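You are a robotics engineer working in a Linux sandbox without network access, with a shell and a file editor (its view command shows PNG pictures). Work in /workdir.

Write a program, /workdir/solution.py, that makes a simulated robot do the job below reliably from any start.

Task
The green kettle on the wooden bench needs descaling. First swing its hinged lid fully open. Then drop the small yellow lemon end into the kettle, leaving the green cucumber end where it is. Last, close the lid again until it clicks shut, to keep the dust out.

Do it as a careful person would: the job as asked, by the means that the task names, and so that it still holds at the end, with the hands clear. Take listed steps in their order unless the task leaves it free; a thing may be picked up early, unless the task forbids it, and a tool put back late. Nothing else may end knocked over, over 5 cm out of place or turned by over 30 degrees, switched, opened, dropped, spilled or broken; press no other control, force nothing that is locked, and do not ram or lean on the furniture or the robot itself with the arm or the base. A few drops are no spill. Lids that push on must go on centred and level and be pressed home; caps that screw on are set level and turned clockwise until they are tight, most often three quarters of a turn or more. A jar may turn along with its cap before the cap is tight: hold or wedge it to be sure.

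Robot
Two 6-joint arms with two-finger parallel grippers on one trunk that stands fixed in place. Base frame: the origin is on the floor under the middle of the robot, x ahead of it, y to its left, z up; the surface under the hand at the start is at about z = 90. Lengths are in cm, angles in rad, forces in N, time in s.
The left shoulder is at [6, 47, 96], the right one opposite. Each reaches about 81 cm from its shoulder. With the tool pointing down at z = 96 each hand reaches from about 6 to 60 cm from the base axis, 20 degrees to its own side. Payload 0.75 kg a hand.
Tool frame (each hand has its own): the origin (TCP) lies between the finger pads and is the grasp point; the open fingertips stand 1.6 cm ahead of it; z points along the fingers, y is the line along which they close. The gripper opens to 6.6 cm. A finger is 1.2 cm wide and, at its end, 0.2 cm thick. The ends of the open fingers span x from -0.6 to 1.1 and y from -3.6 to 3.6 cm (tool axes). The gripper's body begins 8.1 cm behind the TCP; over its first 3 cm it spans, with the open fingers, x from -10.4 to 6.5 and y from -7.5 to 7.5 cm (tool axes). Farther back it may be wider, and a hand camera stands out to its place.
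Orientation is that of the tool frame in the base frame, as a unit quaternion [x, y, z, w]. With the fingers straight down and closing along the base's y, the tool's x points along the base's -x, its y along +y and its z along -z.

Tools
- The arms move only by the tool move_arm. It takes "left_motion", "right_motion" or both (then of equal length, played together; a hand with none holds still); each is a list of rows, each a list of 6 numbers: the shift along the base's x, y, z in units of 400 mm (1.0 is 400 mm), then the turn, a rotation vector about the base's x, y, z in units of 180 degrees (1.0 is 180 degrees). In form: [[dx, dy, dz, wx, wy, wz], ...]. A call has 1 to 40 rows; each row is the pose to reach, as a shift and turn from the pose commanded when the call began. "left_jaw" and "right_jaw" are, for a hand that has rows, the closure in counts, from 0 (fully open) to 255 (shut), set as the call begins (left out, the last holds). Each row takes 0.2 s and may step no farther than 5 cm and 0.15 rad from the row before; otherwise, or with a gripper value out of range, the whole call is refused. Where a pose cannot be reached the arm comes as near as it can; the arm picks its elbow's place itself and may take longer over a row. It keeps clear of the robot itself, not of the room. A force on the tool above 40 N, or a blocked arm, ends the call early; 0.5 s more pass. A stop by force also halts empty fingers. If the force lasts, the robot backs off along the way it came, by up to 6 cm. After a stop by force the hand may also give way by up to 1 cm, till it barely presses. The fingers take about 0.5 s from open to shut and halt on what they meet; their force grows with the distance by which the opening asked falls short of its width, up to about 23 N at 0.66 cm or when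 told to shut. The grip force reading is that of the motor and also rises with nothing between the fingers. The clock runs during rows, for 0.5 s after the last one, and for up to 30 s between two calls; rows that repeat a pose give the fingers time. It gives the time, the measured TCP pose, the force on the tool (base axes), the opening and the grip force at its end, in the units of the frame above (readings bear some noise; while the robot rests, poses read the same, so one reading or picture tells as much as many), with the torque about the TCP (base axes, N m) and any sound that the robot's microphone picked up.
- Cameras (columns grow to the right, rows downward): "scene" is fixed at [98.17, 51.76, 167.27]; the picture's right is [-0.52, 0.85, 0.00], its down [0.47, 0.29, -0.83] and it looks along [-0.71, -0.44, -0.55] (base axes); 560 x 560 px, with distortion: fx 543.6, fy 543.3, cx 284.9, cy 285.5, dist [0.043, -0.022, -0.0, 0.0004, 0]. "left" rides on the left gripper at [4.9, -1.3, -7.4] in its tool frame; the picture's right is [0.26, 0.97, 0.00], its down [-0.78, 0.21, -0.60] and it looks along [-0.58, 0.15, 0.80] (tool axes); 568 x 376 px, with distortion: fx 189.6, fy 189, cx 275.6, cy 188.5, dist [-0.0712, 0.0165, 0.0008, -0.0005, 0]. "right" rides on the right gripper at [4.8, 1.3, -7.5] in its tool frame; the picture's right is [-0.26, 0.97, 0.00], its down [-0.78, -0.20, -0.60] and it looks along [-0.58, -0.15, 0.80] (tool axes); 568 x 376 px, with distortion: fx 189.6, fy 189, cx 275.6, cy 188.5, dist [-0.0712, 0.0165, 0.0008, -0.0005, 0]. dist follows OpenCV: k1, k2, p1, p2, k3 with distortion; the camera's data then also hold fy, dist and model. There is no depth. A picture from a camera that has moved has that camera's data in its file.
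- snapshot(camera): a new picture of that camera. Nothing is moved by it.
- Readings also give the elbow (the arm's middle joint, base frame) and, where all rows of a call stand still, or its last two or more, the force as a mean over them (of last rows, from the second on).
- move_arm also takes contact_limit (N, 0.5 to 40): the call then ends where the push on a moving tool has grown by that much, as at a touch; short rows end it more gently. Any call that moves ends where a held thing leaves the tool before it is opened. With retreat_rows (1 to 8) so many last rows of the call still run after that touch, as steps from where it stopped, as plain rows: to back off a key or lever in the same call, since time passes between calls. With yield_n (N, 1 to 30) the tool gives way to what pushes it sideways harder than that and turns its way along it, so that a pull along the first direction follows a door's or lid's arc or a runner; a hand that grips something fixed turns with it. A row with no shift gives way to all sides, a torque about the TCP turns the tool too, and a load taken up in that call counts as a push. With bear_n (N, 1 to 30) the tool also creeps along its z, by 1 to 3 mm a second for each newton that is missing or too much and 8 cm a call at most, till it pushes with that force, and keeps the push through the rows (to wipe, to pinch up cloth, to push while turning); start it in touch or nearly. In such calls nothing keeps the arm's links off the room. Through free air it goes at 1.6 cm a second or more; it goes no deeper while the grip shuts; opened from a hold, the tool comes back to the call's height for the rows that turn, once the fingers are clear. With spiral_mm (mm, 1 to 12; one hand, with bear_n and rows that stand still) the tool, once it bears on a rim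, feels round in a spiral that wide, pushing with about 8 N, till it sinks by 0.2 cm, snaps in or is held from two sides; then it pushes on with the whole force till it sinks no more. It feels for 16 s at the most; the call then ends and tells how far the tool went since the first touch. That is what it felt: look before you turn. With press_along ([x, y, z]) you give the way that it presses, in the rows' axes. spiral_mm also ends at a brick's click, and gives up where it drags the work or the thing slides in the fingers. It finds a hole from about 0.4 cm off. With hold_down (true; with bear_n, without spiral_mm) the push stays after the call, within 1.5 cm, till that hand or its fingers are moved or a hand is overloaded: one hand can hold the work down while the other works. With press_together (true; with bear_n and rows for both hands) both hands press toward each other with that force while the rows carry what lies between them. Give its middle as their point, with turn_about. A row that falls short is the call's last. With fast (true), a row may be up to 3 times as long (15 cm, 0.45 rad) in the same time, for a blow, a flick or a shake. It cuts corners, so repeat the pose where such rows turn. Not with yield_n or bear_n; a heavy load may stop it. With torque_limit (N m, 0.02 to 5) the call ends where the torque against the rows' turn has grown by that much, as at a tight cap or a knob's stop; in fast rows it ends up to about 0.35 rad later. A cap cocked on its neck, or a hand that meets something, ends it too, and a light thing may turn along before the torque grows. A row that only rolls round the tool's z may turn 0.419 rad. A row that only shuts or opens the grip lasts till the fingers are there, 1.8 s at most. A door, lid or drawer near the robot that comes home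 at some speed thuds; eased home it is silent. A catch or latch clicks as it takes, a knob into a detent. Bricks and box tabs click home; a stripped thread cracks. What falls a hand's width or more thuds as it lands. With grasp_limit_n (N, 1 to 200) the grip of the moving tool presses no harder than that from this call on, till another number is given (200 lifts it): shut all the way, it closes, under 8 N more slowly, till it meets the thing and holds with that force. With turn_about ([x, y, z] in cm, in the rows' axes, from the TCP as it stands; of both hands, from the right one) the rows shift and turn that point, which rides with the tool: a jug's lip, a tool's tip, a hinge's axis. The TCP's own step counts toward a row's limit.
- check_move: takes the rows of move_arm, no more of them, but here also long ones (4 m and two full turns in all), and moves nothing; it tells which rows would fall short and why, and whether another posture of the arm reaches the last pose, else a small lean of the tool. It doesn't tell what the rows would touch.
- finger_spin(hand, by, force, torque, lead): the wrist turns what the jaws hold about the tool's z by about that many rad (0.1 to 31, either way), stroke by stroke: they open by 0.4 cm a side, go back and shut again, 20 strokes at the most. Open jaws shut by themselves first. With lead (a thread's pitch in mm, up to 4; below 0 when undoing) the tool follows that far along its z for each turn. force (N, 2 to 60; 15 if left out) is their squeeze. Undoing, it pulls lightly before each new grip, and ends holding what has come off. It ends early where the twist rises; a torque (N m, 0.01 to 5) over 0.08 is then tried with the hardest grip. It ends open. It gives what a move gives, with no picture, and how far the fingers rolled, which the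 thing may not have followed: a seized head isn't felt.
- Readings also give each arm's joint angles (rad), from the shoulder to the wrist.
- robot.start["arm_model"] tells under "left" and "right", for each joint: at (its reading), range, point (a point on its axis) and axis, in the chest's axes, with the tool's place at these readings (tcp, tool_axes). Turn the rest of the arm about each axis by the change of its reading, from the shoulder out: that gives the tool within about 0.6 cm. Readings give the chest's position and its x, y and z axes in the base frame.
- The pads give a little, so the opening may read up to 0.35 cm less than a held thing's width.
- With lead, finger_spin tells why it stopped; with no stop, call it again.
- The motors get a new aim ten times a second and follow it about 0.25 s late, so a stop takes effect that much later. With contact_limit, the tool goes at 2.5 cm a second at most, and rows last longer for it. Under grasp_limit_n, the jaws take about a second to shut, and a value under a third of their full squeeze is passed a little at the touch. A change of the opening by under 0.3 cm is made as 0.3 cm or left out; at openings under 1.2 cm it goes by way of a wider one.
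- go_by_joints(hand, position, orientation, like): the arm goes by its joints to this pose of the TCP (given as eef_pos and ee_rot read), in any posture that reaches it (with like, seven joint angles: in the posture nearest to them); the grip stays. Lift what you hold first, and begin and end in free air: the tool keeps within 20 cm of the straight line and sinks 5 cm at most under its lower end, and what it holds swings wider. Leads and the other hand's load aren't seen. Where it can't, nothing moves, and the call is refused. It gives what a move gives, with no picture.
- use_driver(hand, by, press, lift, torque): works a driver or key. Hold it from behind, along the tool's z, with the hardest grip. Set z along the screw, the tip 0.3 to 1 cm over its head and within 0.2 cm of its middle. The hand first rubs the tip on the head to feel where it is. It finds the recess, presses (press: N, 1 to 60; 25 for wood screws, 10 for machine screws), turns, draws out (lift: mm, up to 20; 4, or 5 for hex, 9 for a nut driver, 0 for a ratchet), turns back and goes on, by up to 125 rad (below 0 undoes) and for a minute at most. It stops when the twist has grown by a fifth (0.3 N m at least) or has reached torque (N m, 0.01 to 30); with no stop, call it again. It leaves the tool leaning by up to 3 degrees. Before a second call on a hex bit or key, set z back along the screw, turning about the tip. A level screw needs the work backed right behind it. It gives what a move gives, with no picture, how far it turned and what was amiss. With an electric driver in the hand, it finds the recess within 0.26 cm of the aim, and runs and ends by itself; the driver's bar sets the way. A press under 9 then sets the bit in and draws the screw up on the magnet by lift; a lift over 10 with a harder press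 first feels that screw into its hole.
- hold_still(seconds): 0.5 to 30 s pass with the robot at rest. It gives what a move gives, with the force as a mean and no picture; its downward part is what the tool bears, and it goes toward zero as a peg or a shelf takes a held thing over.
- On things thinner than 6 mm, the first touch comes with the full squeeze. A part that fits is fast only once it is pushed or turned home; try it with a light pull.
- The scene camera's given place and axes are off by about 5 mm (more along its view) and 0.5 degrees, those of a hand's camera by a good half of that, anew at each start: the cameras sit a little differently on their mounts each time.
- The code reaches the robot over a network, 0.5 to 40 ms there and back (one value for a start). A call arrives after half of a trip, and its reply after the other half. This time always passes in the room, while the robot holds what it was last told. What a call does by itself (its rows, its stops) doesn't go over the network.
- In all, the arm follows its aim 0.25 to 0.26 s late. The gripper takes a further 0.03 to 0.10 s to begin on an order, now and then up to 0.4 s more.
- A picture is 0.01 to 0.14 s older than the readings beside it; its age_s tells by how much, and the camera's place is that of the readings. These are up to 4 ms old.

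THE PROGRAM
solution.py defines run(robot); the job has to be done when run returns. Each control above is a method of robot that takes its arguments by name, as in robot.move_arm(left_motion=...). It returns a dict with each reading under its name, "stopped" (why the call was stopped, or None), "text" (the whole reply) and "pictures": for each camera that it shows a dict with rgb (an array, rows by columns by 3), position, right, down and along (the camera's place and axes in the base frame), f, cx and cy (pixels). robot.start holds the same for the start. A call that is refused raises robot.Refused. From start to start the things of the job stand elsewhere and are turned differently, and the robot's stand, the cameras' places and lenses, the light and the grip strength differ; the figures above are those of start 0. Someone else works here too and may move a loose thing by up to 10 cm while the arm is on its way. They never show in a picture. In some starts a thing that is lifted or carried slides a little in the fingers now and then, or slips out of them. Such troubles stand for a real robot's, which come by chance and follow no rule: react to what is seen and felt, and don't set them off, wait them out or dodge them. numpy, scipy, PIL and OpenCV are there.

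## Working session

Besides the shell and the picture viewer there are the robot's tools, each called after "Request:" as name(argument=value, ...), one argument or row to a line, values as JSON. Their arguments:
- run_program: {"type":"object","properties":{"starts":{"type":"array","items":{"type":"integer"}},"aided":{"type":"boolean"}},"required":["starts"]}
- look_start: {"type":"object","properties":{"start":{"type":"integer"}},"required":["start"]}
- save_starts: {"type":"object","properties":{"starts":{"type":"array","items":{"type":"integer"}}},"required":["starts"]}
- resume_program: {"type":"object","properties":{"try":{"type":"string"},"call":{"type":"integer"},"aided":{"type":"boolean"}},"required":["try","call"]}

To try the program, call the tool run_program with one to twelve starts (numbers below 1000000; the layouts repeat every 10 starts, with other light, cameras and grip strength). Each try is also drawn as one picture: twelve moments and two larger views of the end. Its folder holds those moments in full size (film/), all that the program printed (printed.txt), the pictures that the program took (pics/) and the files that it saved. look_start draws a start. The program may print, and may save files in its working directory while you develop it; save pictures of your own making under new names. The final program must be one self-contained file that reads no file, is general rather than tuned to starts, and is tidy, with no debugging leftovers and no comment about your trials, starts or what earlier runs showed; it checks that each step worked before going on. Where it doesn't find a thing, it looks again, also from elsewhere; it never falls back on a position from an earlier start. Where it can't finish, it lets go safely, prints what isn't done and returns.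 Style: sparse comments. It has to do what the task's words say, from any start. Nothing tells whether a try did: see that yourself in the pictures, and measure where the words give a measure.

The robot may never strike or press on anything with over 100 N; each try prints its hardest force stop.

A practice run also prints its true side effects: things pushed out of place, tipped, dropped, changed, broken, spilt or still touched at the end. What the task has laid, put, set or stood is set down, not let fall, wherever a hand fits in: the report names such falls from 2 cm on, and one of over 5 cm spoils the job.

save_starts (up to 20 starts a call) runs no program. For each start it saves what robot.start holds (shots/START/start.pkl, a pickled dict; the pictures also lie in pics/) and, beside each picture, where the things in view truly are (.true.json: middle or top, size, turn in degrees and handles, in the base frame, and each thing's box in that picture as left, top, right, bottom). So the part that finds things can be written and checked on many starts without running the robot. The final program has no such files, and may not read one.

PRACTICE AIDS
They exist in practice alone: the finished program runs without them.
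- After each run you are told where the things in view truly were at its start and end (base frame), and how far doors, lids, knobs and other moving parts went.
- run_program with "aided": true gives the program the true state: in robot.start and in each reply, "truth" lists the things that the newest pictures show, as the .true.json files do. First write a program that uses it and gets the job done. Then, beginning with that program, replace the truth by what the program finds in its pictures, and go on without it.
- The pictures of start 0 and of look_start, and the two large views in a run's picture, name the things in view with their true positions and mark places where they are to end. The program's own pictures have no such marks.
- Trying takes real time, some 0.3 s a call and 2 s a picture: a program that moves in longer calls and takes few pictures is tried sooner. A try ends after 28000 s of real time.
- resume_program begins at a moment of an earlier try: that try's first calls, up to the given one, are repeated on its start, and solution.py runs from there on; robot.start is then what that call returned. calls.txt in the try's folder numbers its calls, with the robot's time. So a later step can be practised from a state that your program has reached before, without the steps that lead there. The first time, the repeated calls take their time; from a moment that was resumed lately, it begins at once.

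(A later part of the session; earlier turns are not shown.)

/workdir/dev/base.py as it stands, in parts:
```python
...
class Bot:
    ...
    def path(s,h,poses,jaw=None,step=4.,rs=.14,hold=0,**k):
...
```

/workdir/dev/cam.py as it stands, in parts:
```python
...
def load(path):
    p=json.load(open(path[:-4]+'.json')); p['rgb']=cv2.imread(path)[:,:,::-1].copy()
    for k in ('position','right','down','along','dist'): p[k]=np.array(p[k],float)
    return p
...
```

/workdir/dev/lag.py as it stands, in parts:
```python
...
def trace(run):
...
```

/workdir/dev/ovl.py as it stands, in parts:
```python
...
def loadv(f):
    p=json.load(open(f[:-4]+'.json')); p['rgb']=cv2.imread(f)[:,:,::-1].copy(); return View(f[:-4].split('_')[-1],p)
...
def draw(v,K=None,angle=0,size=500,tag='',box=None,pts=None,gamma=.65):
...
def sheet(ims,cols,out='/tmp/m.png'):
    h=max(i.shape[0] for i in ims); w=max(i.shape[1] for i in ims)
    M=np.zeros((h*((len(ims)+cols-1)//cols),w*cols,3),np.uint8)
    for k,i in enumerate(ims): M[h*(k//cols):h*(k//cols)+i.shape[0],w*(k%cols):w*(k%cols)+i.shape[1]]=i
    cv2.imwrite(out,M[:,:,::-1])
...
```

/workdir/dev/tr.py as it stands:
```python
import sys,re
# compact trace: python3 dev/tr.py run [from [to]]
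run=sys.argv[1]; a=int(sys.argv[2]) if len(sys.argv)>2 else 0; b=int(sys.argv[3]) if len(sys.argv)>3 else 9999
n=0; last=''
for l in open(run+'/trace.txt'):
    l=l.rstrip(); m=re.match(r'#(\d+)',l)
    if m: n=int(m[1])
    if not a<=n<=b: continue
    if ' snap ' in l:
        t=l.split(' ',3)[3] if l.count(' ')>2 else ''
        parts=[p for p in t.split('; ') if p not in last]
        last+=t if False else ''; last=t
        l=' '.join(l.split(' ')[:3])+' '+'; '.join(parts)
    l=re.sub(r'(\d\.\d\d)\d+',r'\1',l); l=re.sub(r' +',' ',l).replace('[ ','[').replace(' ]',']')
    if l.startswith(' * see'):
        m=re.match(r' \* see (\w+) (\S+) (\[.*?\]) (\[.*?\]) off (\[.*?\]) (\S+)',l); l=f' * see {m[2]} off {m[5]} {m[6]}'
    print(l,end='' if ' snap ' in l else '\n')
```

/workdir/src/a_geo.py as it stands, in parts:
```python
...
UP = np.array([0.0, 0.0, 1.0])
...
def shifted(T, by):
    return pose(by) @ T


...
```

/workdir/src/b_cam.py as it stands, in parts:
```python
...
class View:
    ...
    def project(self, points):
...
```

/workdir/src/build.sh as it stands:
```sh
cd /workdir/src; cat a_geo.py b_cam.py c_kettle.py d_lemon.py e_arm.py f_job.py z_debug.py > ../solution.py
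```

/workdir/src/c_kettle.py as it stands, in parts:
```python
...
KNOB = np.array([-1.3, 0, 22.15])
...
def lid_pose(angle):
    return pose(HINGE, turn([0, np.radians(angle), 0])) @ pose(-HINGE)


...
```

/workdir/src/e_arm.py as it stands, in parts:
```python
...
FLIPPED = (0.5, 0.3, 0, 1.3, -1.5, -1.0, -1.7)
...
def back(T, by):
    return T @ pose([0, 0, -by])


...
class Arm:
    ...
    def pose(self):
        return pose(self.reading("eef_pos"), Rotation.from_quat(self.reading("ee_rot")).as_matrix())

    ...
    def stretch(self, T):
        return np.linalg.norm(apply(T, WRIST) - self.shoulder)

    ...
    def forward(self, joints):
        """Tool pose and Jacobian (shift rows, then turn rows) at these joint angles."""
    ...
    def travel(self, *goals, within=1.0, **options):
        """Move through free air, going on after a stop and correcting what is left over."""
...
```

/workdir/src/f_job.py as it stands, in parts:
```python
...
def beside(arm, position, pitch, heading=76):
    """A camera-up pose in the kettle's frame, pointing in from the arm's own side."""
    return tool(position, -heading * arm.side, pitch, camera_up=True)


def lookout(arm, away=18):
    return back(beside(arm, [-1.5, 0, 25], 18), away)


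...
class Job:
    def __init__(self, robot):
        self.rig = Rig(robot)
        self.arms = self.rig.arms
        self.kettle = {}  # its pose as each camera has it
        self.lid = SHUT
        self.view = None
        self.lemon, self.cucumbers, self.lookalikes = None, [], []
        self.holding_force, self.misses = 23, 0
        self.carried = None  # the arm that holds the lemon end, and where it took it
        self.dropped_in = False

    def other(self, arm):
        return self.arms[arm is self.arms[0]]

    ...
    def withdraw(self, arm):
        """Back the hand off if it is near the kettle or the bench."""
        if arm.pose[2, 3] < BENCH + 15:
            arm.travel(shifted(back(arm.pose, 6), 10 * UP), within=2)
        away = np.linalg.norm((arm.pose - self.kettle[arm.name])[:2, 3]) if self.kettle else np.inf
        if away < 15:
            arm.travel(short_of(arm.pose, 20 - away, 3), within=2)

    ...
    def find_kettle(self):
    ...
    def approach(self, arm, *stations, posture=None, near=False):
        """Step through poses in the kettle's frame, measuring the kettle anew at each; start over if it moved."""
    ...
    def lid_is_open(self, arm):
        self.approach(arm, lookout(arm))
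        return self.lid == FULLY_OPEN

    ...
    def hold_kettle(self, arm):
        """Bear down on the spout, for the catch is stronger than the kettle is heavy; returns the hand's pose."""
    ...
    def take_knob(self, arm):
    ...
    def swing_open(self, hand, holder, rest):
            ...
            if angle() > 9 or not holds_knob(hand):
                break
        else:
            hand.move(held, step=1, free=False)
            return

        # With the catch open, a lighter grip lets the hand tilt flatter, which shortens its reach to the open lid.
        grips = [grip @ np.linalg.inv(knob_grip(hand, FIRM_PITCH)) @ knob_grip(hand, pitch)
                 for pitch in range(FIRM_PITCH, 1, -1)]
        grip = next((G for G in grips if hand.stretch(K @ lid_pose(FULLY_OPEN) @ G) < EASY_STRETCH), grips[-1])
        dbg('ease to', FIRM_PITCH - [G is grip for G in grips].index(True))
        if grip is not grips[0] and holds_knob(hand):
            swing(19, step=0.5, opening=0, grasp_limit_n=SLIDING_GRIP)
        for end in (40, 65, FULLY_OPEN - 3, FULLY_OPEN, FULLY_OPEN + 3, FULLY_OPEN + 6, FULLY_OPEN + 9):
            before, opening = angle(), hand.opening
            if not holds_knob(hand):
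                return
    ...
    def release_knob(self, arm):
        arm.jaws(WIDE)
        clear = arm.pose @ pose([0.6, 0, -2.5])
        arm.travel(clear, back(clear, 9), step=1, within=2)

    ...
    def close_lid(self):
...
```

```bash
cd /workdir; python3 dev/tr.py runs/032_start137906 1 56 | cut -c1-175; python3 - <<'E'
import json,glob
for f in sorted(glob.glob('/workdir/runs/031_start137906/pics/*_left.json'))[:16]:
    p=json.load(open(f)); print(f[-13:],[round(x,1) for x in p['position']])
E
ls runs/031_start137906 runs/031_start137906/film; head -3 runs/031_start137906/calls.txt
```

```text
#1 snap scene lid -0.0; lem [29.3, 16.5, 90.9] 112.0; ket [49.4, -1.0, 99.8] 0.0 * search scene 0.0 0.51
#2 go_b l [47.61 55.38 122.91] F [-0. -0. 6.] op 6.59
#3 go_b l [55.62 43.45 132.29] F [0. -2. 0.] op 6.59
#4 go_b l [47.69 27.42 120.56] F [-0. -1. 6.] op 6.59
#5 go_b l [40.9 16.93 120.32] F [-4. 1. 0.] op 6.59
#6 snap left  * see 0.0 off [-1.96 -1.41 0.15] 0.64/0.64
#7 go_b r [37.05 -29.96 115.71] F [1. -2. 6.] op 6.59
#8 go_b r [40.59 -16.65 120.37] F [1. -2. 6.] op 6.59
#9 snap right  * see 0.0 off [0.56 -1.16 1.26] 0.64/0.64
#10 snap right  * see 0.0 off [-0. -0.06 -0.] 0.64/0.64
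#11 move r [43.99 -5.76 117.43] F [-11. -10. -5.] op 6.59
#12 snap right  * see 0.0 off [-0.03 -0.24 -0.32] 0.51/0.51
#13 move r [40.27 -1.24 113.98] F [2. -1. 6.] op 0.0
#14 move r [40.14 -1.39 110.66] F [2. 0. 6.] op 0.0
#15 move r [40.19 -1.43 110.57] F [4. 2. 28.] op 0.0
 * holder [-6.58 -0. 19.78]
#16 move l [45.72 9.53 119.06] F [-16. 7. -5.] op 6.59
#17 snap left  * see 0.0 off [0.31 0.59 0.32] 0.61/0.61
#18 move l [44.07 1.61 116.16] F [-18. 12. -5.] op 6.59
#19 snap left  * see 0.0 off [0.32 -0.05 -0.13] 0.42/0.42
#20 move l [43.53 -1.59 113.88] F [-17. 14. -5.] op 3.8
#21 move l [43.44 -1.63 112.35] F [13. -6. 14.] op 3.78
#22 move l [43.75 -1.57 112.46] F [16. -10. 15.] op 1.83
 * knob [0.43 -0.3 -0.22] 1.83
#23 move l [43.74 -1.57 112.49] F [0. -0. -1.] op 1.83
 * pull 10 0.2 1.83
#24 move l [43.74 -1.57 112.5] F [4. -4. -1.] op 1.83
 * pull 12 0.3 1.83
#25 move l [43.76 -1.56 112.54] F [-10. 5. -9.] op 1.83
 * pull 14 0.6 1.83
#26 move l [43.76 -1.56 112.56] F [-8. 5. -10.] op 1.83
 * pull 16 0.7 1.83
#27 move l [43.81 -1.56 112.71] F [-7. 4. -9.] op 1.83
 * pull 18 1.9 1.83
#28 move l [43.87 -1.54 113.02] F [2. -0. -8.] op 1.83
 * pull 20 4.3 1.83
#29 move l [44.55 -1.5 114.19] F [-17. 6. -4.] op 1.83
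 * ease to 2
#30 move l [45.32 -1.33 115.52] F [-19. 17. -3.] op 1.89
#31 move l [47.6 -1.28 117.31] F [-11. 9. 1.] op 1.81
 * swing 40 41.6 56.16 1.81
#32 snap scene lid 39.6; ket [49.4, -0.9, 99.8] 1.0#33 move l [50.91 -1.23 118.23] F [-21. 14. -4.] op 1.74
 * swing 65 66.7 57.79 1.74
#34 snap scene lid 63.0#35 move l [52.9 -1.21 118.11] F [-24. 17. -4.] op 1.7
 * swing 79.0 81.0 58.59 1.7
#36 snap scene lid 76.5#37 move l [53.3 -1.23 118.01] F [-22. 17. -4.] op 1.7
 * swing 82.0 83.9 58.73 1.7
#38 snap scene lid 79.2#39 move l [53.69 -1.23 117.89] F [-25. 18. -5.] op 1.7
 * swing 85.0 86.8 58.92 1.7
#40 snap scene lid 82.0#41 move l [53.81 -1.26 117.86] F [-2. 6. 2.] op 1.66
 * swing 88.0 87.7 58.99 1.66
#42 snap scene #43 move l [53.81 -1.25 117.85] F [-30. 16. -5.] op 1.66
#44 move l [53.83 -1.27 117.79] F [4. -2. 0.] op 6.59
#45 move l [55.2 9.79 114.35] F [26. -12. -0.] op 6.59
#46 move r [40.28 -1.33 113.59] F [1. 3. -8.] op 0.0
#47 move r [37.08 -14.02 116.24] F [12. 9. 3.] op 0.0
#48 move l [39.26 16.11 120.47] F [16. -4. 5.] op 6.59
#49 snap left  * see 82.0 off [-0.29 -0.78 -0.73] 0.70/0.70
#50 snap scene #51 move r [40.96 -18.05 121.43] F [-13. -2. -8.] op 6.57
#52 snap right  * see 82.0 off [0.4 0.64 -0.04] 0.68/0.68
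#53 go_b l [46.83 27.34 120.14] F [-6. -0. -0.] op 6.59
#54 go_b l [57.15 40.99 128.1] F [-12. 6. -2.] op 6.59
#55 go_b l [51.56 42.51 114.28] F [-13. 2. -10.] op 6.59
#56 go_b l [34.27 10.73 114.14] F [3. -4. 5.] op 6.59
000_left.json [25.2, 45.7, 123.2]
007_left.json [40.8, 22.6, 127.2]
021_left.json [48.8, 15.9, 124.5]
023_left.json [47.1, 8.1, 121.6]
057_left.json [38.9, 22.0, 125.5]
059_left.json [40.1, 21.5, 127.5]
072_left.json [48.8, 17.0, 124.7]
074_left.json [46.9, 9.0, 122.2]
099_left.json [40.3, 22.3, 127.4]
100_left.json [40.2, 22.3, 127.4]
112_left.json [48.5, 16.7, 124.9]
114_left.json [46.8, 8.8, 122.2]
142_left.json [37.5, 22.3, 126.0]
143_left.json [37.5, 22.3, 126.0]
155_left.json [48.2, 17.0, 124.8]
157_left.json [46.6, 9.1, 122.1]
runs/031_start137906:
calls.txt
film
film.png
pics
printed.txt
solution.py

runs/031_start137906/film:
00_0s.png
01_24s.png
02_41s.png
03_67s.png
04_86s.png
05_113s.png
06_139s.png
07_176s.png
08_210s.png
09_261s.png
10_304s.png
11_368s.png
1 0.3 s snapshot
2 6.5 s go_by_joints
3 8.3 s go_by_joints
```

```bash
cd /workdir; cat > solution.py <<'E'
import numpy as np
def run(robot):
    s = robot.start
    print({k: s.get(k) for k in ('left_eef_pos', 'left_ee_rot', 'left_opening', 'left_grip_force', 'left_force', 'left_joint angles', 'stopped')})
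    for cam in ('left', 'right', 'scene'):
        T = robot.snapshot(camera=cam)['truth']
        print(cam, [(t['name'], t.get('now'), t['centre']) for t in T if t['name'] in ('kettle lid', 'kettle')])
E
echo ok
```

```text
ok
```

Request:
resume_program(
  try="031_start137906",
  call=36,
  aided=true,
)

```text
start 137906: the program ran to its end; ended at 63 s after 3 calls; force stops 0; side effects: kettle lid is still touched; kettle is still touched; picture: runs/033_start137906/film.png
truly, at the start (base frame, cm): kettle lid middle [46.6, -1.0, 109.9], turned to -0.0 degrees (shut 0.0, open 82.0); lemon end middle [29.3, 16.5, 90.9], turned 112.0 degrees; kettle middle [49.4, -1.0, 99.8], turned 0.0 degrees; coffee bean tin middle [39.0, 61.0, 95.0], turned -90.0 degrees; cucumber end middle [34.3, 32.0, 90.9], turned 90.0 degrees; kitchen scale tare button middle [56.4, 53.5, 91.9], slid to -0.0 (shut 0.0, open 0.2); pasta drying rack middle [37.0, -79.0, 105.0], turned 0.0 degrees; washed lettuce leaf middle [59.0, -44.8, 92.7], turned 1.0 degrees; washed lettuce leaf middle [59.0, -52.6, 92.7], turned 7.0 degrees; beech board middle [59.0, -45.0, 90.7], turned -90.0 degrees; washed lettuce leaf middle [59.0, -37.0, 92.7], turned -5.0 degrees; orange half middle [63.0, 38.0, 93.0], turned 90.0 degrees; orange half middle [63.0, 30.0, 93.0], turned 90.0 degrees; kitchen scale middle [65.0, 59.0, 90.9], turned -90.0 degrees
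truly, at the end (base frame, cm): kettle lid middle [51.6, -0.9, 115.6], turned to 81.8 degrees (shut 0.0, open 82.0); lemon end middle [29.3, 16.5, 90.9], turned 112.0 degrees; kettle middle [49.4, -0.9, 99.8], turned 1.0 degrees; kettle switch middle [51.9, -10.6, 92.2], turned to 0.0 degrees (shut 0.0, open 14.0); patty press handle middle [76.9, 5.0, 103.7], turned to -0.0 degrees (shut 0.0, open 104.0); pasta dough piece middle [54.5, -15.0, 90.8], turned -86.0 degrees; lid middle [73.0, 19.5, 110.3], turned -90.0 degrees; patty press middle [67.0, 5.0, 91.8], turned -90.0 degrees; ground beef ball middle [67.2, -17.0, 92.8], turned -97.0 degrees; juice glass middle [59.0, 19.5, 94.8], turned -90.0 degrees; soda bottle middle [73.0, 19.5, 100.4], turned -90.0 degrees; pasta dough piece middle [54.5, -25.5, 90.8], turned -95.0 degrees; small plate middle [70.0, -18.0, 90.9], turned -90.0 degrees; cucumber end middle [34.3, 32.0, 90.9], turned 90.0 degrees; orange half middle [63.0, 30.0, 93.0], turned 90.0 degrees; washed lettuce leaf middle [59.0, -37.0, 92.7], turned -5.0 degrees
truly, parts that move: kettle lid turns from 0 (shut) to 82 (open) degrees: -0 at the start, -0 to 81.8 on the way, 81.8 at the end; kitchen scale tare button slides from 0 (shut) to 2 (open) mm: -0 at the start, -0 to -0 on the way, -0 at the end; coffee mill wheel turns from 0 (shut) to 360 (open) degrees: -0 at the start, -0 to -0 on the way, -0 at the end; citrus press ram slides from 0 (shut) to 94 (open) mm: 0 at the start, 0 to 0 on the way, 0 at the end; patty press handle turns from 0 (shut) to 104 (open) degrees: -0 at the start, -0 to -0 on the way, -0 at the end; kettle switch turns from 0 (shut) to 14 (open) degrees: 0 at the start, 0 to 0 on the way, 0 at the end
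{'left_eef_pos': [54.0, -1.6, 117.95], 'left_ee_rot': [0.626, -0.038, 0.02, 0.779], 'left_opening': 1.51, 'left_grip_force': 33.2, 'left_force': [9.3, -4.7, 8.3], 'left_joint angles': [0.539, 0.876, 0.0, 0.592, -1.381, -1.056, -0.091], 'stopped': None}
left [('kettle lid', 81.8, [51.6, -0.9, 115.6]), ('kettle', None, [49.4, -0.9, 99.8])]
right [('kettle lid', 81.8, [51.6, -0.9, 115.6]), ('kettle', None, [49.4, -0.9, 99.8])]
scene [('kettle lid', 81.8, [51.6, -0.9, 115.6]), ('kettle', None, [49.4, -0.9, 99.8])]
```

Request:
resume_program(
  try="031_start137906",
  call=70,
  aided=true,
)

```text
start 137906: the program ran to its end; ended at 123 s after 3 calls; force stops 0; side effects: kettle lid is still touched; kettle is still touched; picture: runs/034_start137906/film.png
truly, at the start (base frame, cm): kettle lid middle [46.6, -1.0, 109.9], turned to -0.0 degrees (shut 0.0, open 82.0); lemon end middle [29.3, 16.5, 90.9], turned 112.0 degrees; kettle middle [49.4, -1.0, 99.8], turned 0.0 degrees; coffee bean tin middle [39.0, 61.0, 95.0], turned -90.0 degrees; cucumber end middle [34.3, 32.0, 90.9], turned 90.0 degrees; kitchen scale tare button middle [56.4, 53.5, 91.9], slid to -0.0 (shut 0.0, open 0.2); pasta drying rack middle [37.0, -79.0, 105.0], turned 0.0 degrees; washed lettuce leaf middle [59.0, -44.8, 92.7], turned 1.0 degrees; washed lettuce leaf middle [59.0, -52.6, 92.7], turned 7.0 degrees; beech board middle [59.0, -45.0, 90.7], turned -90.0 degrees; washed lettuce leaf middle [59.0, -37.0, 92.7], turned -5.0 degrees; orange half middle [63.0, 38.0, 93.0], turned 90.0 degrees; orange half middle [63.0, 30.0, 93.0], turned 90.0 degrees; kitchen scale middle [65.0, 59.0, 90.9], turned -90.0 degrees
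truly, at the end (base frame, cm): kettle lid middle [49.9, -0.9, 115.1], turned to 64.4 degrees (shut 0.0, open 82.0); lemon end middle [29.3, 16.5, 90.9], turned 112.0 degrees; kettle middle [49.4, -0.9, 99.8], turned 1.0 degrees; kettle switch middle [51.9, -10.6, 92.2], turned to 0.0 degrees (shut 0.0, open 14.0); pasta dough piece middle [54.5, -15.0, 90.8], turned -86.0 degrees; patty press handle middle [76.9, 5.0, 103.7], turned to -0.0 degrees (shut 0.0, open 104.0); lid middle [73.0, 19.5, 110.3], turned -90.0 degrees; patty press middle [67.0, 5.0, 91.8], turned -90.0 degrees; juice glass middle [59.0, 19.5, 94.8], turned -90.0 degrees; ground beef ball middle [67.2, -17.0, 92.8], turned -97.0 degrees; pasta dough piece middle [54.5, -25.5, 90.8], turned -95.0 degrees; soda bottle middle [73.0, 19.5, 100.4], turned -90.0 degrees; small plate middle [70.0, -18.0, 90.9], turned -90.0 degrees; cucumber end middle [34.3, 32.0, 90.9], turned 90.0 degrees; orange half middle [63.0, 30.0, 93.0], turned 90.0 degrees; washed lettuce leaf middle [59.0, -37.0, 92.7], turned -5.0 degrees
truly, parts that move: kettle lid turns from 0 (shut) to 82 (open) degrees: -0 at the start, -0 to 81.8 on the way, 64.4 at the end; kitchen scale tare button slides from 0 (shut) to 2 (open) mm: -0 at the start, -0 to -0 on the way, -0 at the end; kettle switch turns from 0 (shut) to 14 (open) degrees: 0 at the start, 0 to 0 on the way, 0 at the end; patty press handle turns from 0 (shut) to 104 (open) degrees: -0 at the start, -0 to -0 on the way, -0 at the end
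{'left_eef_pos': [51.35, -1.02, 118.29], 'left_ee_rot': [0.609, -0.151, 0.136, 0.767], 'left_opening': 1.6, 'left_grip_force': 32.9, 'left_force': [-21.3, 13.0, -3.3], 'left_joint angles': [0.55, 0.744, 0.0, 0.827, -1.33, -1.1, -0.531], 'stopped': None}
left [('kettle lid', 64.4, [49.9, -0.9, 115.1]), ('kettle', None, [49.4, -0.9, 99.8])]
right [('kettle lid', 64.4, [49.9, -0.9, 115.1]), ('kettle', None, [49.4, -0.9, 99.8])]
scene [('kettle lid', 64.4, [49.9, -0.9, 115.1]), ('kettle', None, [49.4, -0.9, 99.8])]
```

Request:
resume_program(
  try="031_start137906",
  call=107,
  aided=true,
)

```text
start 137906: the program ran to its end; ended at 188 s after 3 calls; force stops 0; side effects: kettle lid is still touched; kettle is still touched; picture: runs/035_start137906/film.png
truly, at the start (base frame, cm): kettle lid middle [46.6, -1.0, 109.9], turned to -0.0 degrees (shut 0.0, open 82.0); lemon end middle [29.3, 16.5, 90.9], turned 112.0 degrees; kettle middle [49.4, -1.0, 99.8], turned 0.0 degrees; coffee bean tin middle [39.0, 61.0, 95.0], turned -90.0 degrees; cucumber end middle [34.3, 32.0, 90.9], turned 90.0 degrees; kitchen scale tare button middle [56.4, 53.5, 91.9], slid to -0.0 (shut 0.0, open 0.2); pasta drying rack middle [37.0, -79.0, 105.0], turned 0.0 degrees; washed lettuce leaf middle [59.0, -44.8, 92.7], turned 1.0 degrees; washed lettuce leaf middle [59.0, -52.6, 92.7], turned 7.0 degrees; beech board middle [59.0, -45.0, 90.7], turned -90.0 degrees; washed lettuce leaf middle [59.0, -37.0, 92.7], turned -5.0 degrees; orange half middle [63.0, 38.0, 93.0], turned 90.0 degrees; orange half middle [63.0, 30.0, 93.0], turned 90.0 degrees; kitchen scale middle [65.0, 59.0, 90.9], turned -90.0 degrees
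truly, at the end (base frame, cm): kettle lid middle [50.4, -0.6, 115.3], turned to 69.8 degrees (shut 0.0, open 82.0); lemon end middle [29.3, 16.5, 90.9], turned 112.0 degrees; kettle middle [49.4, -0.7, 99.8], turned 2.0 degrees; kettle switch middle [52.1, -10.3, 92.2], turned to 0.0 degrees (shut 0.0, open 14.0); pasta dough piece middle [54.5, -15.0, 90.8], turned -86.0 degrees; patty press handle middle [76.9, 5.0, 103.7], turned to -0.0 degrees (shut 0.0, open 104.0); lid middle [73.0, 19.5, 110.3], turned -90.0 degrees; patty press middle [67.0, 5.0, 91.8], turned -90.0 degrees; juice glass middle [59.0, 19.5, 94.8], turned -90.0 degrees; ground beef ball middle [67.2, -17.0, 92.8], turned -97.0 degrees; pasta dough piece middle [54.5, -25.5, 90.8], turned -95.0 degrees; soda bottle middle [73.0, 19.5, 100.4], turned -90.0 degrees; small plate middle [70.0, -18.0, 90.9], turned -90.0 degrees; cucumber end middle [34.3, 32.0, 90.9], turned 90.0 degrees; orange half middle [63.0, 30.0, 93.0], turned 90.0 degrees; washed lettuce leaf middle [59.0, -37.0, 92.7], turned -5.0 degrees
truly, parts that move: kettle lid turns from 0 (shut) to 82 (open) degrees: -0 at the start, -0 to 69.8 on the way, 69.8 at the end; kitchen scale tare button slides from 0 (shut) to 2 (open) mm: -0 at the start, -0 to -0 on the way, -0 at the end; kettle switch turns from 0 (shut) to 14 (open) degrees: 0 at the start, 0 to 0 on the way, 0 at the end; patty press handle turns from 0 (shut) to 104 (open) degrees: -0 at the start, -0 to -0 on the way, -0 at the end
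{'left_eef_pos': [52.2, -1.05, 118.27], 'left_ee_rot': [0.619, -0.093, 0.084, 0.775], 'left_opening': 1.55, 'left_grip_force': 33.2, 'left_force': [-18.1, 10.2, -2.0], 'left_joint angles': [0.546, 0.761, 0.0, 0.798, -1.328, -1.075, -0.363], 'stopped': None}
left [('kettle lid', 69.7, [50.4, -0.6, 115.3]), ('kettle', None, [49.4, -0.7, 99.8])]
right [('kettle lid', 69.8, [50.4, -0.6, 115.3]), ('kettle', None, [49.4, -0.7, 99.8])]
scene [('kettle lid', 69.8, [50.4, -0.6, 115.3]), ('kettle', None, [49.4, -0.7, 99.8])]
```

```bash
cd /workdir; python3 - <<'E'
import sys; sys.path.insert(0,'/workdir/dev')
from ovl import *
ims=[]
R='runs/031_start137906/pics/'
for f in [R+'023_left.png',R+'074_left.png',R+'114_left.png',R+'157_left.png']:
    ims.append(draw(loadv(f),box=(276,170,90),tag=f[-12:],size=330))
for r in ('033','034','035'):
    F=sorted(glob.glob(f'runs/{r}*/pics/*.png')); print([os.path.basename(f) for f in F][-4:])
    ims.append(draw(loadv([f for f in F if 'left' in f][-1]),box=(276,190,80),tag=r,size=330,gamma=.5))
ims.append(np.zeros_like(ims[0]))
for r in ('033','034','035'):
    F=sorted(glob.glob(f'runs/{r}*/pics/*.png'))
    v=loadv([f for f in F if 'scene' in f][-1]); u=v.project([52,-1,117]); ims.append(draw(v,box=(*u,60),tag=r,size=330,gamma=.5))
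sheet(ims,4)
E
python3 - <<'E'
import glob,re
for f in sorted(glob.glob('/workdir/runs/02[78]*/trace.txt')+glob.glob('/workdir/runs/03[02]*/trace.txt')):
    L=open(f).read().split('\n'); 
    k=[l for l in L if l.startswith('  * knob')]; e=[l for l in L if l.startswith('  * ease')]
    i=[j for j,l in enumerate(L) if l.startswith('  * knob')][0]
    print(f[14:-10].ljust(15),re.search(r'move (\w)',L[i-1])[1],k[0][9:].ljust(26),e[0][11:],' '.join('%s/%s'%(l.split()[3],l.split()[-1]) for l in L if l.startswith('  * swing')), L[[j for j,l in enumerate(L) if l.startswith('  * swing')][-1]].split()[4][:5])
E
```

```text
['047_left.png', '048_right.png', '049_scene.png']
['092_left.png', '093_right.png', '094_scene.png']
['137_left.png', '138_right.png', '139_scene.png']
027_start1040   r [ 0.16 -0.13 -0.04] 1.86    2 40.9/1.9 67.3/1.89 82.5/1.88 84.9/1.88 85.2/1.87 60.09
027_start10939  r [ 0.23  0.05 -0.06] 1.82    2 42.5/1.85 68.6/1.85 83.7/1.85 85.2/1.85 85.5/1.85 58.89
027_start2151   r [ 0.03  0.02 -0.09] 1.87    2 41.1/1.9 68.4/1.87 82.6/1.87 85.0/1.87 85.1/1.87 59.23
027_start3262   l [ 0.06 -0.08 -0.1 ] 1.83    4 41.4/1.84 68.1/1.84 83.6/1.83 85.2/1.83 85.6/1.84 58.21
027_start4373   r [ 0.22  0.4  -0.23] 1.8     2 41.1/1.81 65.3/1.81 78.1/1.8 79.8/1.8 80.3/1.81 58.62
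027_start5484   r [ 0.17  0.26 -0.13] 1.79    9 41.2/1.79 66.9/1.79 80.5/1.79 83.7/1.79 84.5/1.79 56.25
027_start6595   l [ 0.26  0.21 -0.13] 1.83    3 41.1/1.85 68.0/1.85 84.8/1.85 86.3/1.83 86.9/1.83 58.01
027_start7606   r [ 0.05 -0.06 -0.14] 1.8     2 40.3/1.84 67.7/1.84 82.5/1.84 84.7/1.84 84.6/1.84 59.06
027_start8717   r [-0.17 -0.16  0.05] 1.82    2 41.5/1.85 69.3/1.85 84.6/1.85 86.4/1.85 86.9/1.82 59.27
027_start9828   l [ 0.67  0.02 -0.01] 1.91    2 41.1/1.91 69.6/1.89 84.7/1.91 86.0/1.89 87.5/1.82 58.67
028_start18     l [ 0.78  0.07 -0.16] 1.84    2 41.5/1.84 68.5/1.84 83.6/1.84 85.2/1.77 87.6/1.59 58.56
028_start30     r [ 0.34 -0.07 -0.13] 1.83    2 39.9/1.86 66.6/1.86 82.0/1.86 83.8/1.86 84.0/1.85 59.58
028_start35     l [0.14 0.14 0.01] 1.81       3 41.3/1.81 70.9/1.81 86.2/1.81 88.0/1.81 88.4/1.81 57.97
028_start36     r [0.1  0.01 0.05] 1.77       2 42.0/1.79 67.8/1.79 82.8/1.79 85.1/1.79 86.4/1.79 59.24
028_start9828   l [ 0.68 -0.   -0.04] 1.91    2 41.4/1.89 68.8/1.89 85.1/1.87 85.4/1.87 85.7/1.87 58.57
030_start11150  r [ 0.26 -0.09 -0.26] 1.86    2 41.2/1.89 67.5/1.86 81.9/1.86 83.8/1.86 85.1/1.86 59.85
030_start12261  l [ 0.2  -0.03 -0.11] 1.97    2 42.0/1.94 68.4/1.92 83.2/1.92 83.9/1.9 85.3/1.79 59.45
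030_start13372  l [ 0.18 -0.08 -0.2 ] 1.87    4 41.5/1.9 67.8/1.87 82.6/1.87 84.1/1.87 85.2/1.87 58.12
030_start14483  r [ 0.14  0.35 -0.24] 1.84    2 42.1/1.84 66.1/1.84 78.7/1.84 80.4/1.84 80.9/1.81 58.78
030_start15594  r [ 0.1   0.23 -0.13] 1.8     9 40.1/1.8 66.5/1.8 80.7/1.8 83.4/1.78 84.1/1.8 56.11
030_start16605  l [ 0.08  0.2  -0.16] 1.82    5 40.3/1.82 68.5/1.82 84.7/1.82 86.4/1.82 87.8/1.82 58.07
030_start17716  r [ 0.05 -0.01 -0.14] 1.78    2 41.2/1.8 67.9/1.8 83.0/1.8 85.0/1.8 84.9/1.8 59.44
030_start18827  r [-0.   -0.11 -0.12] 1.83    2 42.0/1.87 68.9/1.87 84.4/1.87 85.7/1.87 86.1/1.83 59.09
030_start19938  l [0.65 0.1  0.  ] 1.91       4 40.9/1.91 68.5/1.91 84.8/1.91 85.6/1.91 86.0/1.91 58.05
030_start21049  r [ 0.15 -0.02 -0.02] 1.83    2 42.3/1.86 68.3/1.86 83.9/1.86 84.0/1.86 84.4/1.86 59.18
032_start137906 l [ 0.43 -0.3  -0.22] 1.83    2 41.6/1.81 66.7/1.74 81.0/1.7 83.9/1.7 86.8/1.7 87.7/1.66 58.99
```

View /tmp/m.png

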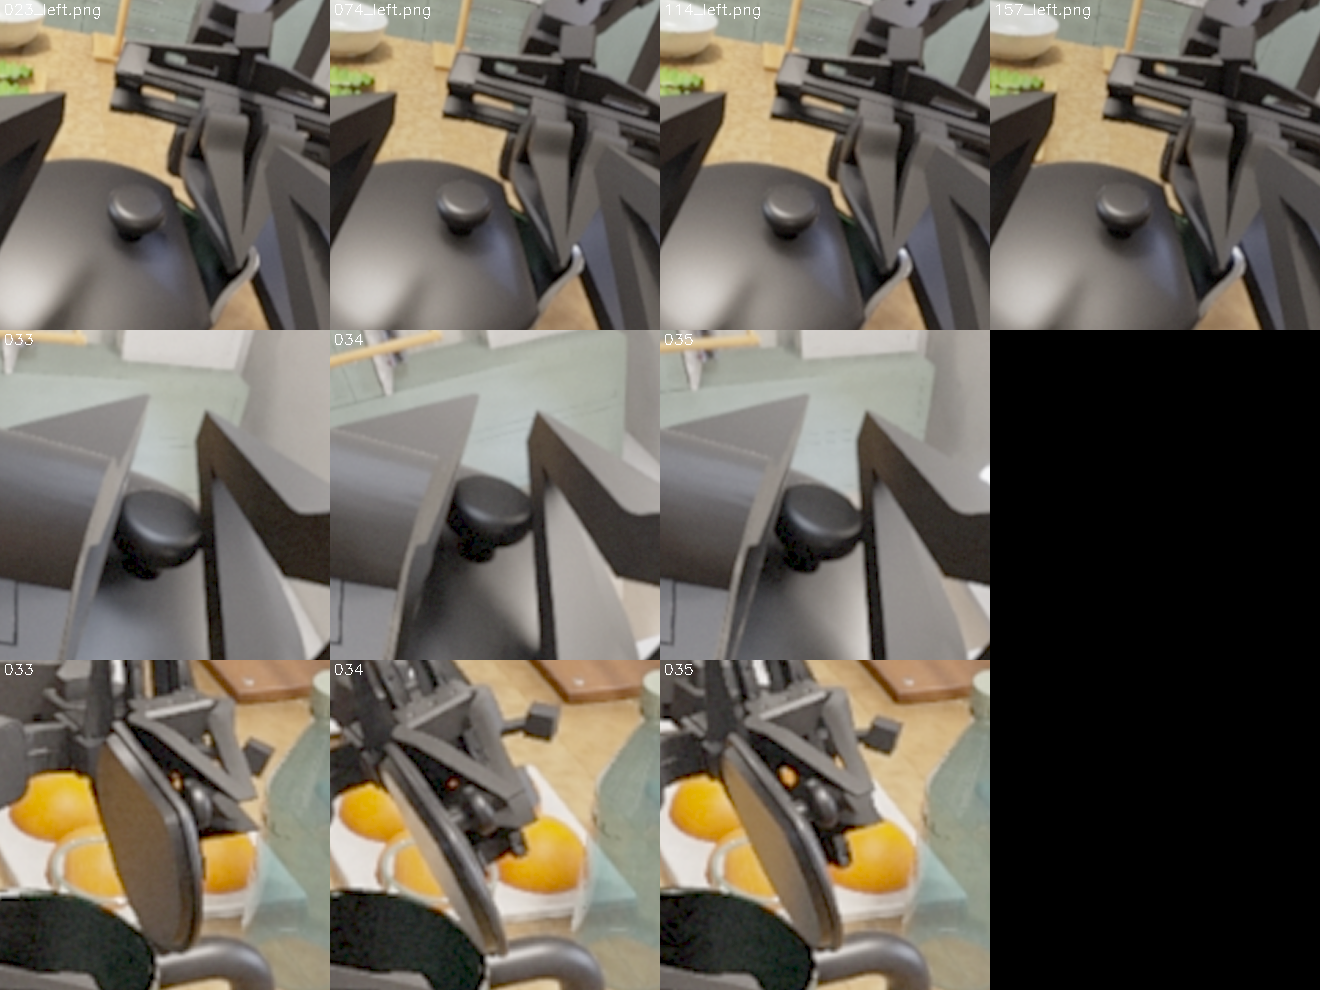

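```bash
cd /workdir; python3 - <<'E'
import sys,pickle
exec(''.join(open(f'/workdir/src/{n}.py').read() for n in 'a_geo b_cam c_kettle d_lemon e_arm f_job'.split()))
def dbg(*a): pass
class R: start=pickle.load(open('/workdir/shots/0/start.pkl','rb'))
j=Job(R()); a=j.arms[0]
for e in (0.15,0.3,0.45,0.6,0.8): print(e, a.stretch(a.forward(np.array([.5,.8,0,e,-1.3,-1,0]))[0]))
for y in (-1,1,4):
    K=pose([46.3,y,90])
    for h in (95,101,108,115):
        print(y,h,[round(a.stretch(K@lid_pose(82)@back(beside(a,KNOB+UP*(.55-.1*p),p,h),-1)),1) for p in (9,6,4,2)],'shut',round(a.stretch(K@back(beside(a,KNOB,9,h),-1)),1))
E
sed -i 's/for pitch in range(FIRM_PITCH, 1, -1)\]/for pitch in range(FIRM_PITCH, self.flattest - 1, -1)]/; s/self.holding_force, self.misses = 23, 0/self.holding_force, self.flattest, self.misses = 23, 2, 0/' src/f_job.py
cat > src/x_cycle.py <<'E'

PLAN = [(0, 2), (0, 5), (0, 2), (0, 5), (0, 7), (1, 2), (1, 5)]
def _run(robot):
    job = Job(robot); job.find_kettle()
    for h, flat in PLAN:
        hand = job.arms[h]; holder = job.other(hand); job.flattest = flat
        job.lid_hand = lambda: hand
        job.approach(hand, lookout(hand), posture=FLIPPED)
        job.lid_is_open(holder)
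        rest = job.hold_kettle(holder)
        if job.take_knob(hand): job.swing_open(hand, holder, rest)
        job.release_knob(hand)
        holder.travel(shifted(holder.pose, 3.5 * UP), step=1.5); job.withdraw(holder)
        ok = job.lid_is_open(hand); dbg('RESULT', hand.name, flat, ok)
        if ok: job.close_lid()
E
cat > dev/cyc.py <<'E'
import sys,re
for run in sys.argv[1:]:
    print(run); out=[]
    for l in open(run+'/trace.txt'):
        w=l.split()
        if l.startswith('  * knob'): out=[l[9:].strip().ljust(26)]
        elif l.startswith('  * ease'): out.append('p'+w[-1])
        elif l.startswith('  * swing'): out.append(w[3]+'/'+w[-1]); st=w[4][:4]
        elif 'stopped' in l: out.append('STOP' if 'force' in l else 'LEFT' if 'left the' in l else 'stop?')
        elif l.startswith('  * steeper'): out.append('steeper')
        elif l.startswith('  * RESULT'): print('  ',*w[2:],*out,'stretch',st)
E
sh src/build.sh; cat src/x_cycle.py >> solution.py
```

```text
0.15 60.55278159405479
0.3 60.48604971313189
0.45 60.07927657242707
0.6 59.33474990612312
0.8 57.82416152354053
-1 95 [np.float64(61.7), np.float64(61.1), np.float64(60.7), np.float64(60.3)] shut 53.6
-1 101 [np.float64(61.5), np.float64(60.8), np.float64(60.4), np.float64(60.0)] shut 55.2
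-1 108 [np.float64(61.4), np.float64(60.7), np.float64(60.3), np.float64(59.9)] shut 57.3
-1 115 [np.float64(61.5), np.float64(60.9), np.float64(60.5), np.float64(60.1)] shut 59.4
1 95 [np.float64(60.8), np.float64(60.2), np.float64(59.7), np.float64(59.3)] shut 52.5
1 101 [np.float64(60.5), np.float64(59.9), np.float64(59.5), np.float64(59.0)] shut 54.2
1 108 [np.float64(60.4), np.float64(59.8), np.float64(59.3), np.float64(58.9)] shut 56.2
1 115 [np.float64(60.6), np.float64(59.9), np.float64(59.5), np.float64(59.1)] shut 58.4
4 95 [np.float64(59.5), np.float64(58.9), np.float64(58.4), np.float64(58.0)] shut 51.0
4 101 [np.float64(59.2), np.float64(58.6), np.float64(58.1), np.float64(57.7)] shut 52.7
4 108 [np.float64(59.1), np.float64(58.4), np.float64(58.0), np.float64(57.6)] shut 54.8
4 115 [np.float64(59.2), np.float64(58.5), np.float64(58.1), np.float64(57.7)] shut 56.9
```

Request:
run_program(
  starts=[137906],
  aided=true,
)

```text
start 137906: the program ran to its end; ended at 809 s after 524 calls; force stops 3, the hardest at 48 N; side effects: none; picture: runs/036_start137906/film.png
truly, at the start (base frame, cm): kettle lid middle [46.6, -1.0, 109.9], turned to -0.0 degrees (shut 0.0, open 82.0); lemon end middle [29.3, 16.5, 90.9], turned 112.0 degrees; kettle middle [49.4, -1.0, 99.8], turned 0.0 degrees; coffee bean tin middle [39.0, 61.0, 95.0], turned -90.0 degrees; cucumber end middle [34.3, 32.0, 90.9], turned 90.0 degrees; kitchen scale tare button middle [56.4, 53.5, 91.9], slid to -0.0 (shut 0.0, open 0.2); pasta drying rack middle [37.0, -79.0, 105.0], turned 0.0 degrees; washed lettuce leaf middle [59.0, -44.8, 92.7], turned 1.0 degrees; washed lettuce leaf middle [59.0, -52.6, 92.7], turned 7.0 degrees; beech board middle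 [59.0, -45.0, 90.7], turned -90.0 degrees; washed lettuce leaf middle [59.0, -37.0, 92.7], turned -5.0 degrees; orange half middle [63.0, 38.0, 93.0], turned 90.0 degrees; orange half middle [63.0, 30.0, 93.0], turned 90.0 degrees; kitchen scale middle [65.0, 59.0, 90.9], turned -90.0 degrees
truly, at the end (base frame, cm): kettle lid middle [47.0, -0.9, 109.9], turned to -0.0 degrees (shut 0.0, open 82.0); lemon end middle [29.3, 16.5, 90.9], turned 112.0 degrees; kettle middle [49.8, -1.1, 99.8], turned -3.0 degrees; kettle switch middle [51.6, -10.9, 92.2], turned to 0.0 degrees (shut 0.0, open 14.0); cucumber end middle [34.3, 32.0, 90.9], turned 90.0 degrees; juice glass middle [59.0, 19.5, 94.8], turned -90.0 degrees; pasta dough piece middle [54.5, -15.0, 90.8], turned -86.0 degrees; pasta dough piece middle [54.5, -25.5, 90.8], turned -95.0 degrees; lid middle [73.0, 19.5, 110.3], turned -90.0 degrees; washed lettuce leaf middle [59.0, -37.0, 92.7], turned -5.0 degrees; ground beef ball middle [67.2, -17.0, 92.8], turned -97.0 degrees; orange half middle [63.0, 30.0, 93.0], turned 90.0 degrees; ground beef ball middle [69.6, -21.6, 92.9], turned -103.0 degrees; soda bottle middle [73.0, 19.5, 100.4], turned -90.0 degrees; patty press middle [67.2, 4.9, 91.8], turned -89.0 degrees; small plate middle [70.0, -18.0, 90.9], turned -90.0 degrees
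truly, parts that move: kettle lid turns from 0 (shut) to 82 (open) degrees: -0 at the start, -0 to 82 on the way, -0 at the end; kitchen scale tare button slides from 0 (shut) to 2 (open) mm: -0 at the start, -0 to -0 on the way, -0 at the end; coffee mill wheel turns from 0 (shut) to 360 (open) degrees: -0 at the start, -0 to -0 on the way, -0 at the end; citrus press ram slides from 0 (shut) to 94 (open) mm: 0 at the start, 0 to 0 on the way, 0 at the end; patty press handle turns from 0 (shut) to 104 (open) degrees: -0 at the start, -0 to -0 on the way, -0 at the end; kettle switch turns from 0 (shut) to 14 (open) degrees: -0 at the start, -0 to -0 on the way, 0 at the end; pasta roller crank turns from 0 (shut) to 360 (open) degrees: -0 at the start, -0 to -0 on the way, -0 at the end
```

```bash
cd /workdir; python3 dev/cyc.py runs/036*; ls runs | tail -20; wc -l src/*.py
```

```text
runs/036_start137906
   left 2 True [ 1.32 -0.54 -0.44] 1.72   p2 40.3/1.6 64.4/1.57 77.0/1.55 80.0/1.55 81.6/1.55 85.0/1.53 87.4/1.53 stretch 59.1
   left 5 True [ 0.34 -0.21 -0.22] 1.85   p5 40.1/1.87 67.3/1.87 82.7/1.87 84.9/1.87 85.5/1.87 stretch 59.4
   left 2 True [ 1.31 -0.58 -0.39] 1.76   p6 38.3/1.74 64.1/1.7 77.6/1.7 80.8/1.7 83.1/1.68 86.1/1.68 88.3/1.68 stretch 58.4
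   left 5 True [ 0.5  -0.15 -0.24] 1.85   p6 41.7/1.85 66.9/1.85 80.9/1.85 82.0/1.85 82.7/1.85 stretch 58.3
   left 7 True [ 0.98 -0.32 -0.35] 1.76   p9 40.1/1.81 65.8/1.81 80.7/1.81 82.9/1.81 85.0/1.81 87.0/1.81 87.8/1.83 stretch 57.5
   right 2 True [-0.09 -0.08  0.02] 1.81   p2 40.3/1.85 68.4/1.85 83.3/1.85 STOP 86.0/1.85 87.7/1.83 STOP 87.9/1.81 stretch 60.3
   right 5 True [-0.09 -0.16  0.06] 1.81   p5 40.6/1.83 67.7/1.83 83.4/1.83 85.9/1.83 STOP 87.1/1.83 stretch 59.2
030_start18827
030_start19938
030_start21049
031_start137906
031_start288193
031_start366728
031_start402310
031_start517841
031_start59318
031_start651235
031_start73652
031_start745089
031_start820567
031_start904474
031_start980240
032_start137906
033_start137906
034_start137906
035_start137906
036_start137906
   60 src/a_geo.py
   81 src/b_cam.py
  241 src/c_kettle.py
   90 src/d_lemon.py
  202 src/e_arm.py
   35 src/f_head.py
  500 src/f_job.py
   43 src/f_test.py
   21 src/final.py
   15 src/x_cycle.py
   32 src/x_griptest.py
   57 src/y_fault.py
   47 src/z_debug.py
 1424 total
```

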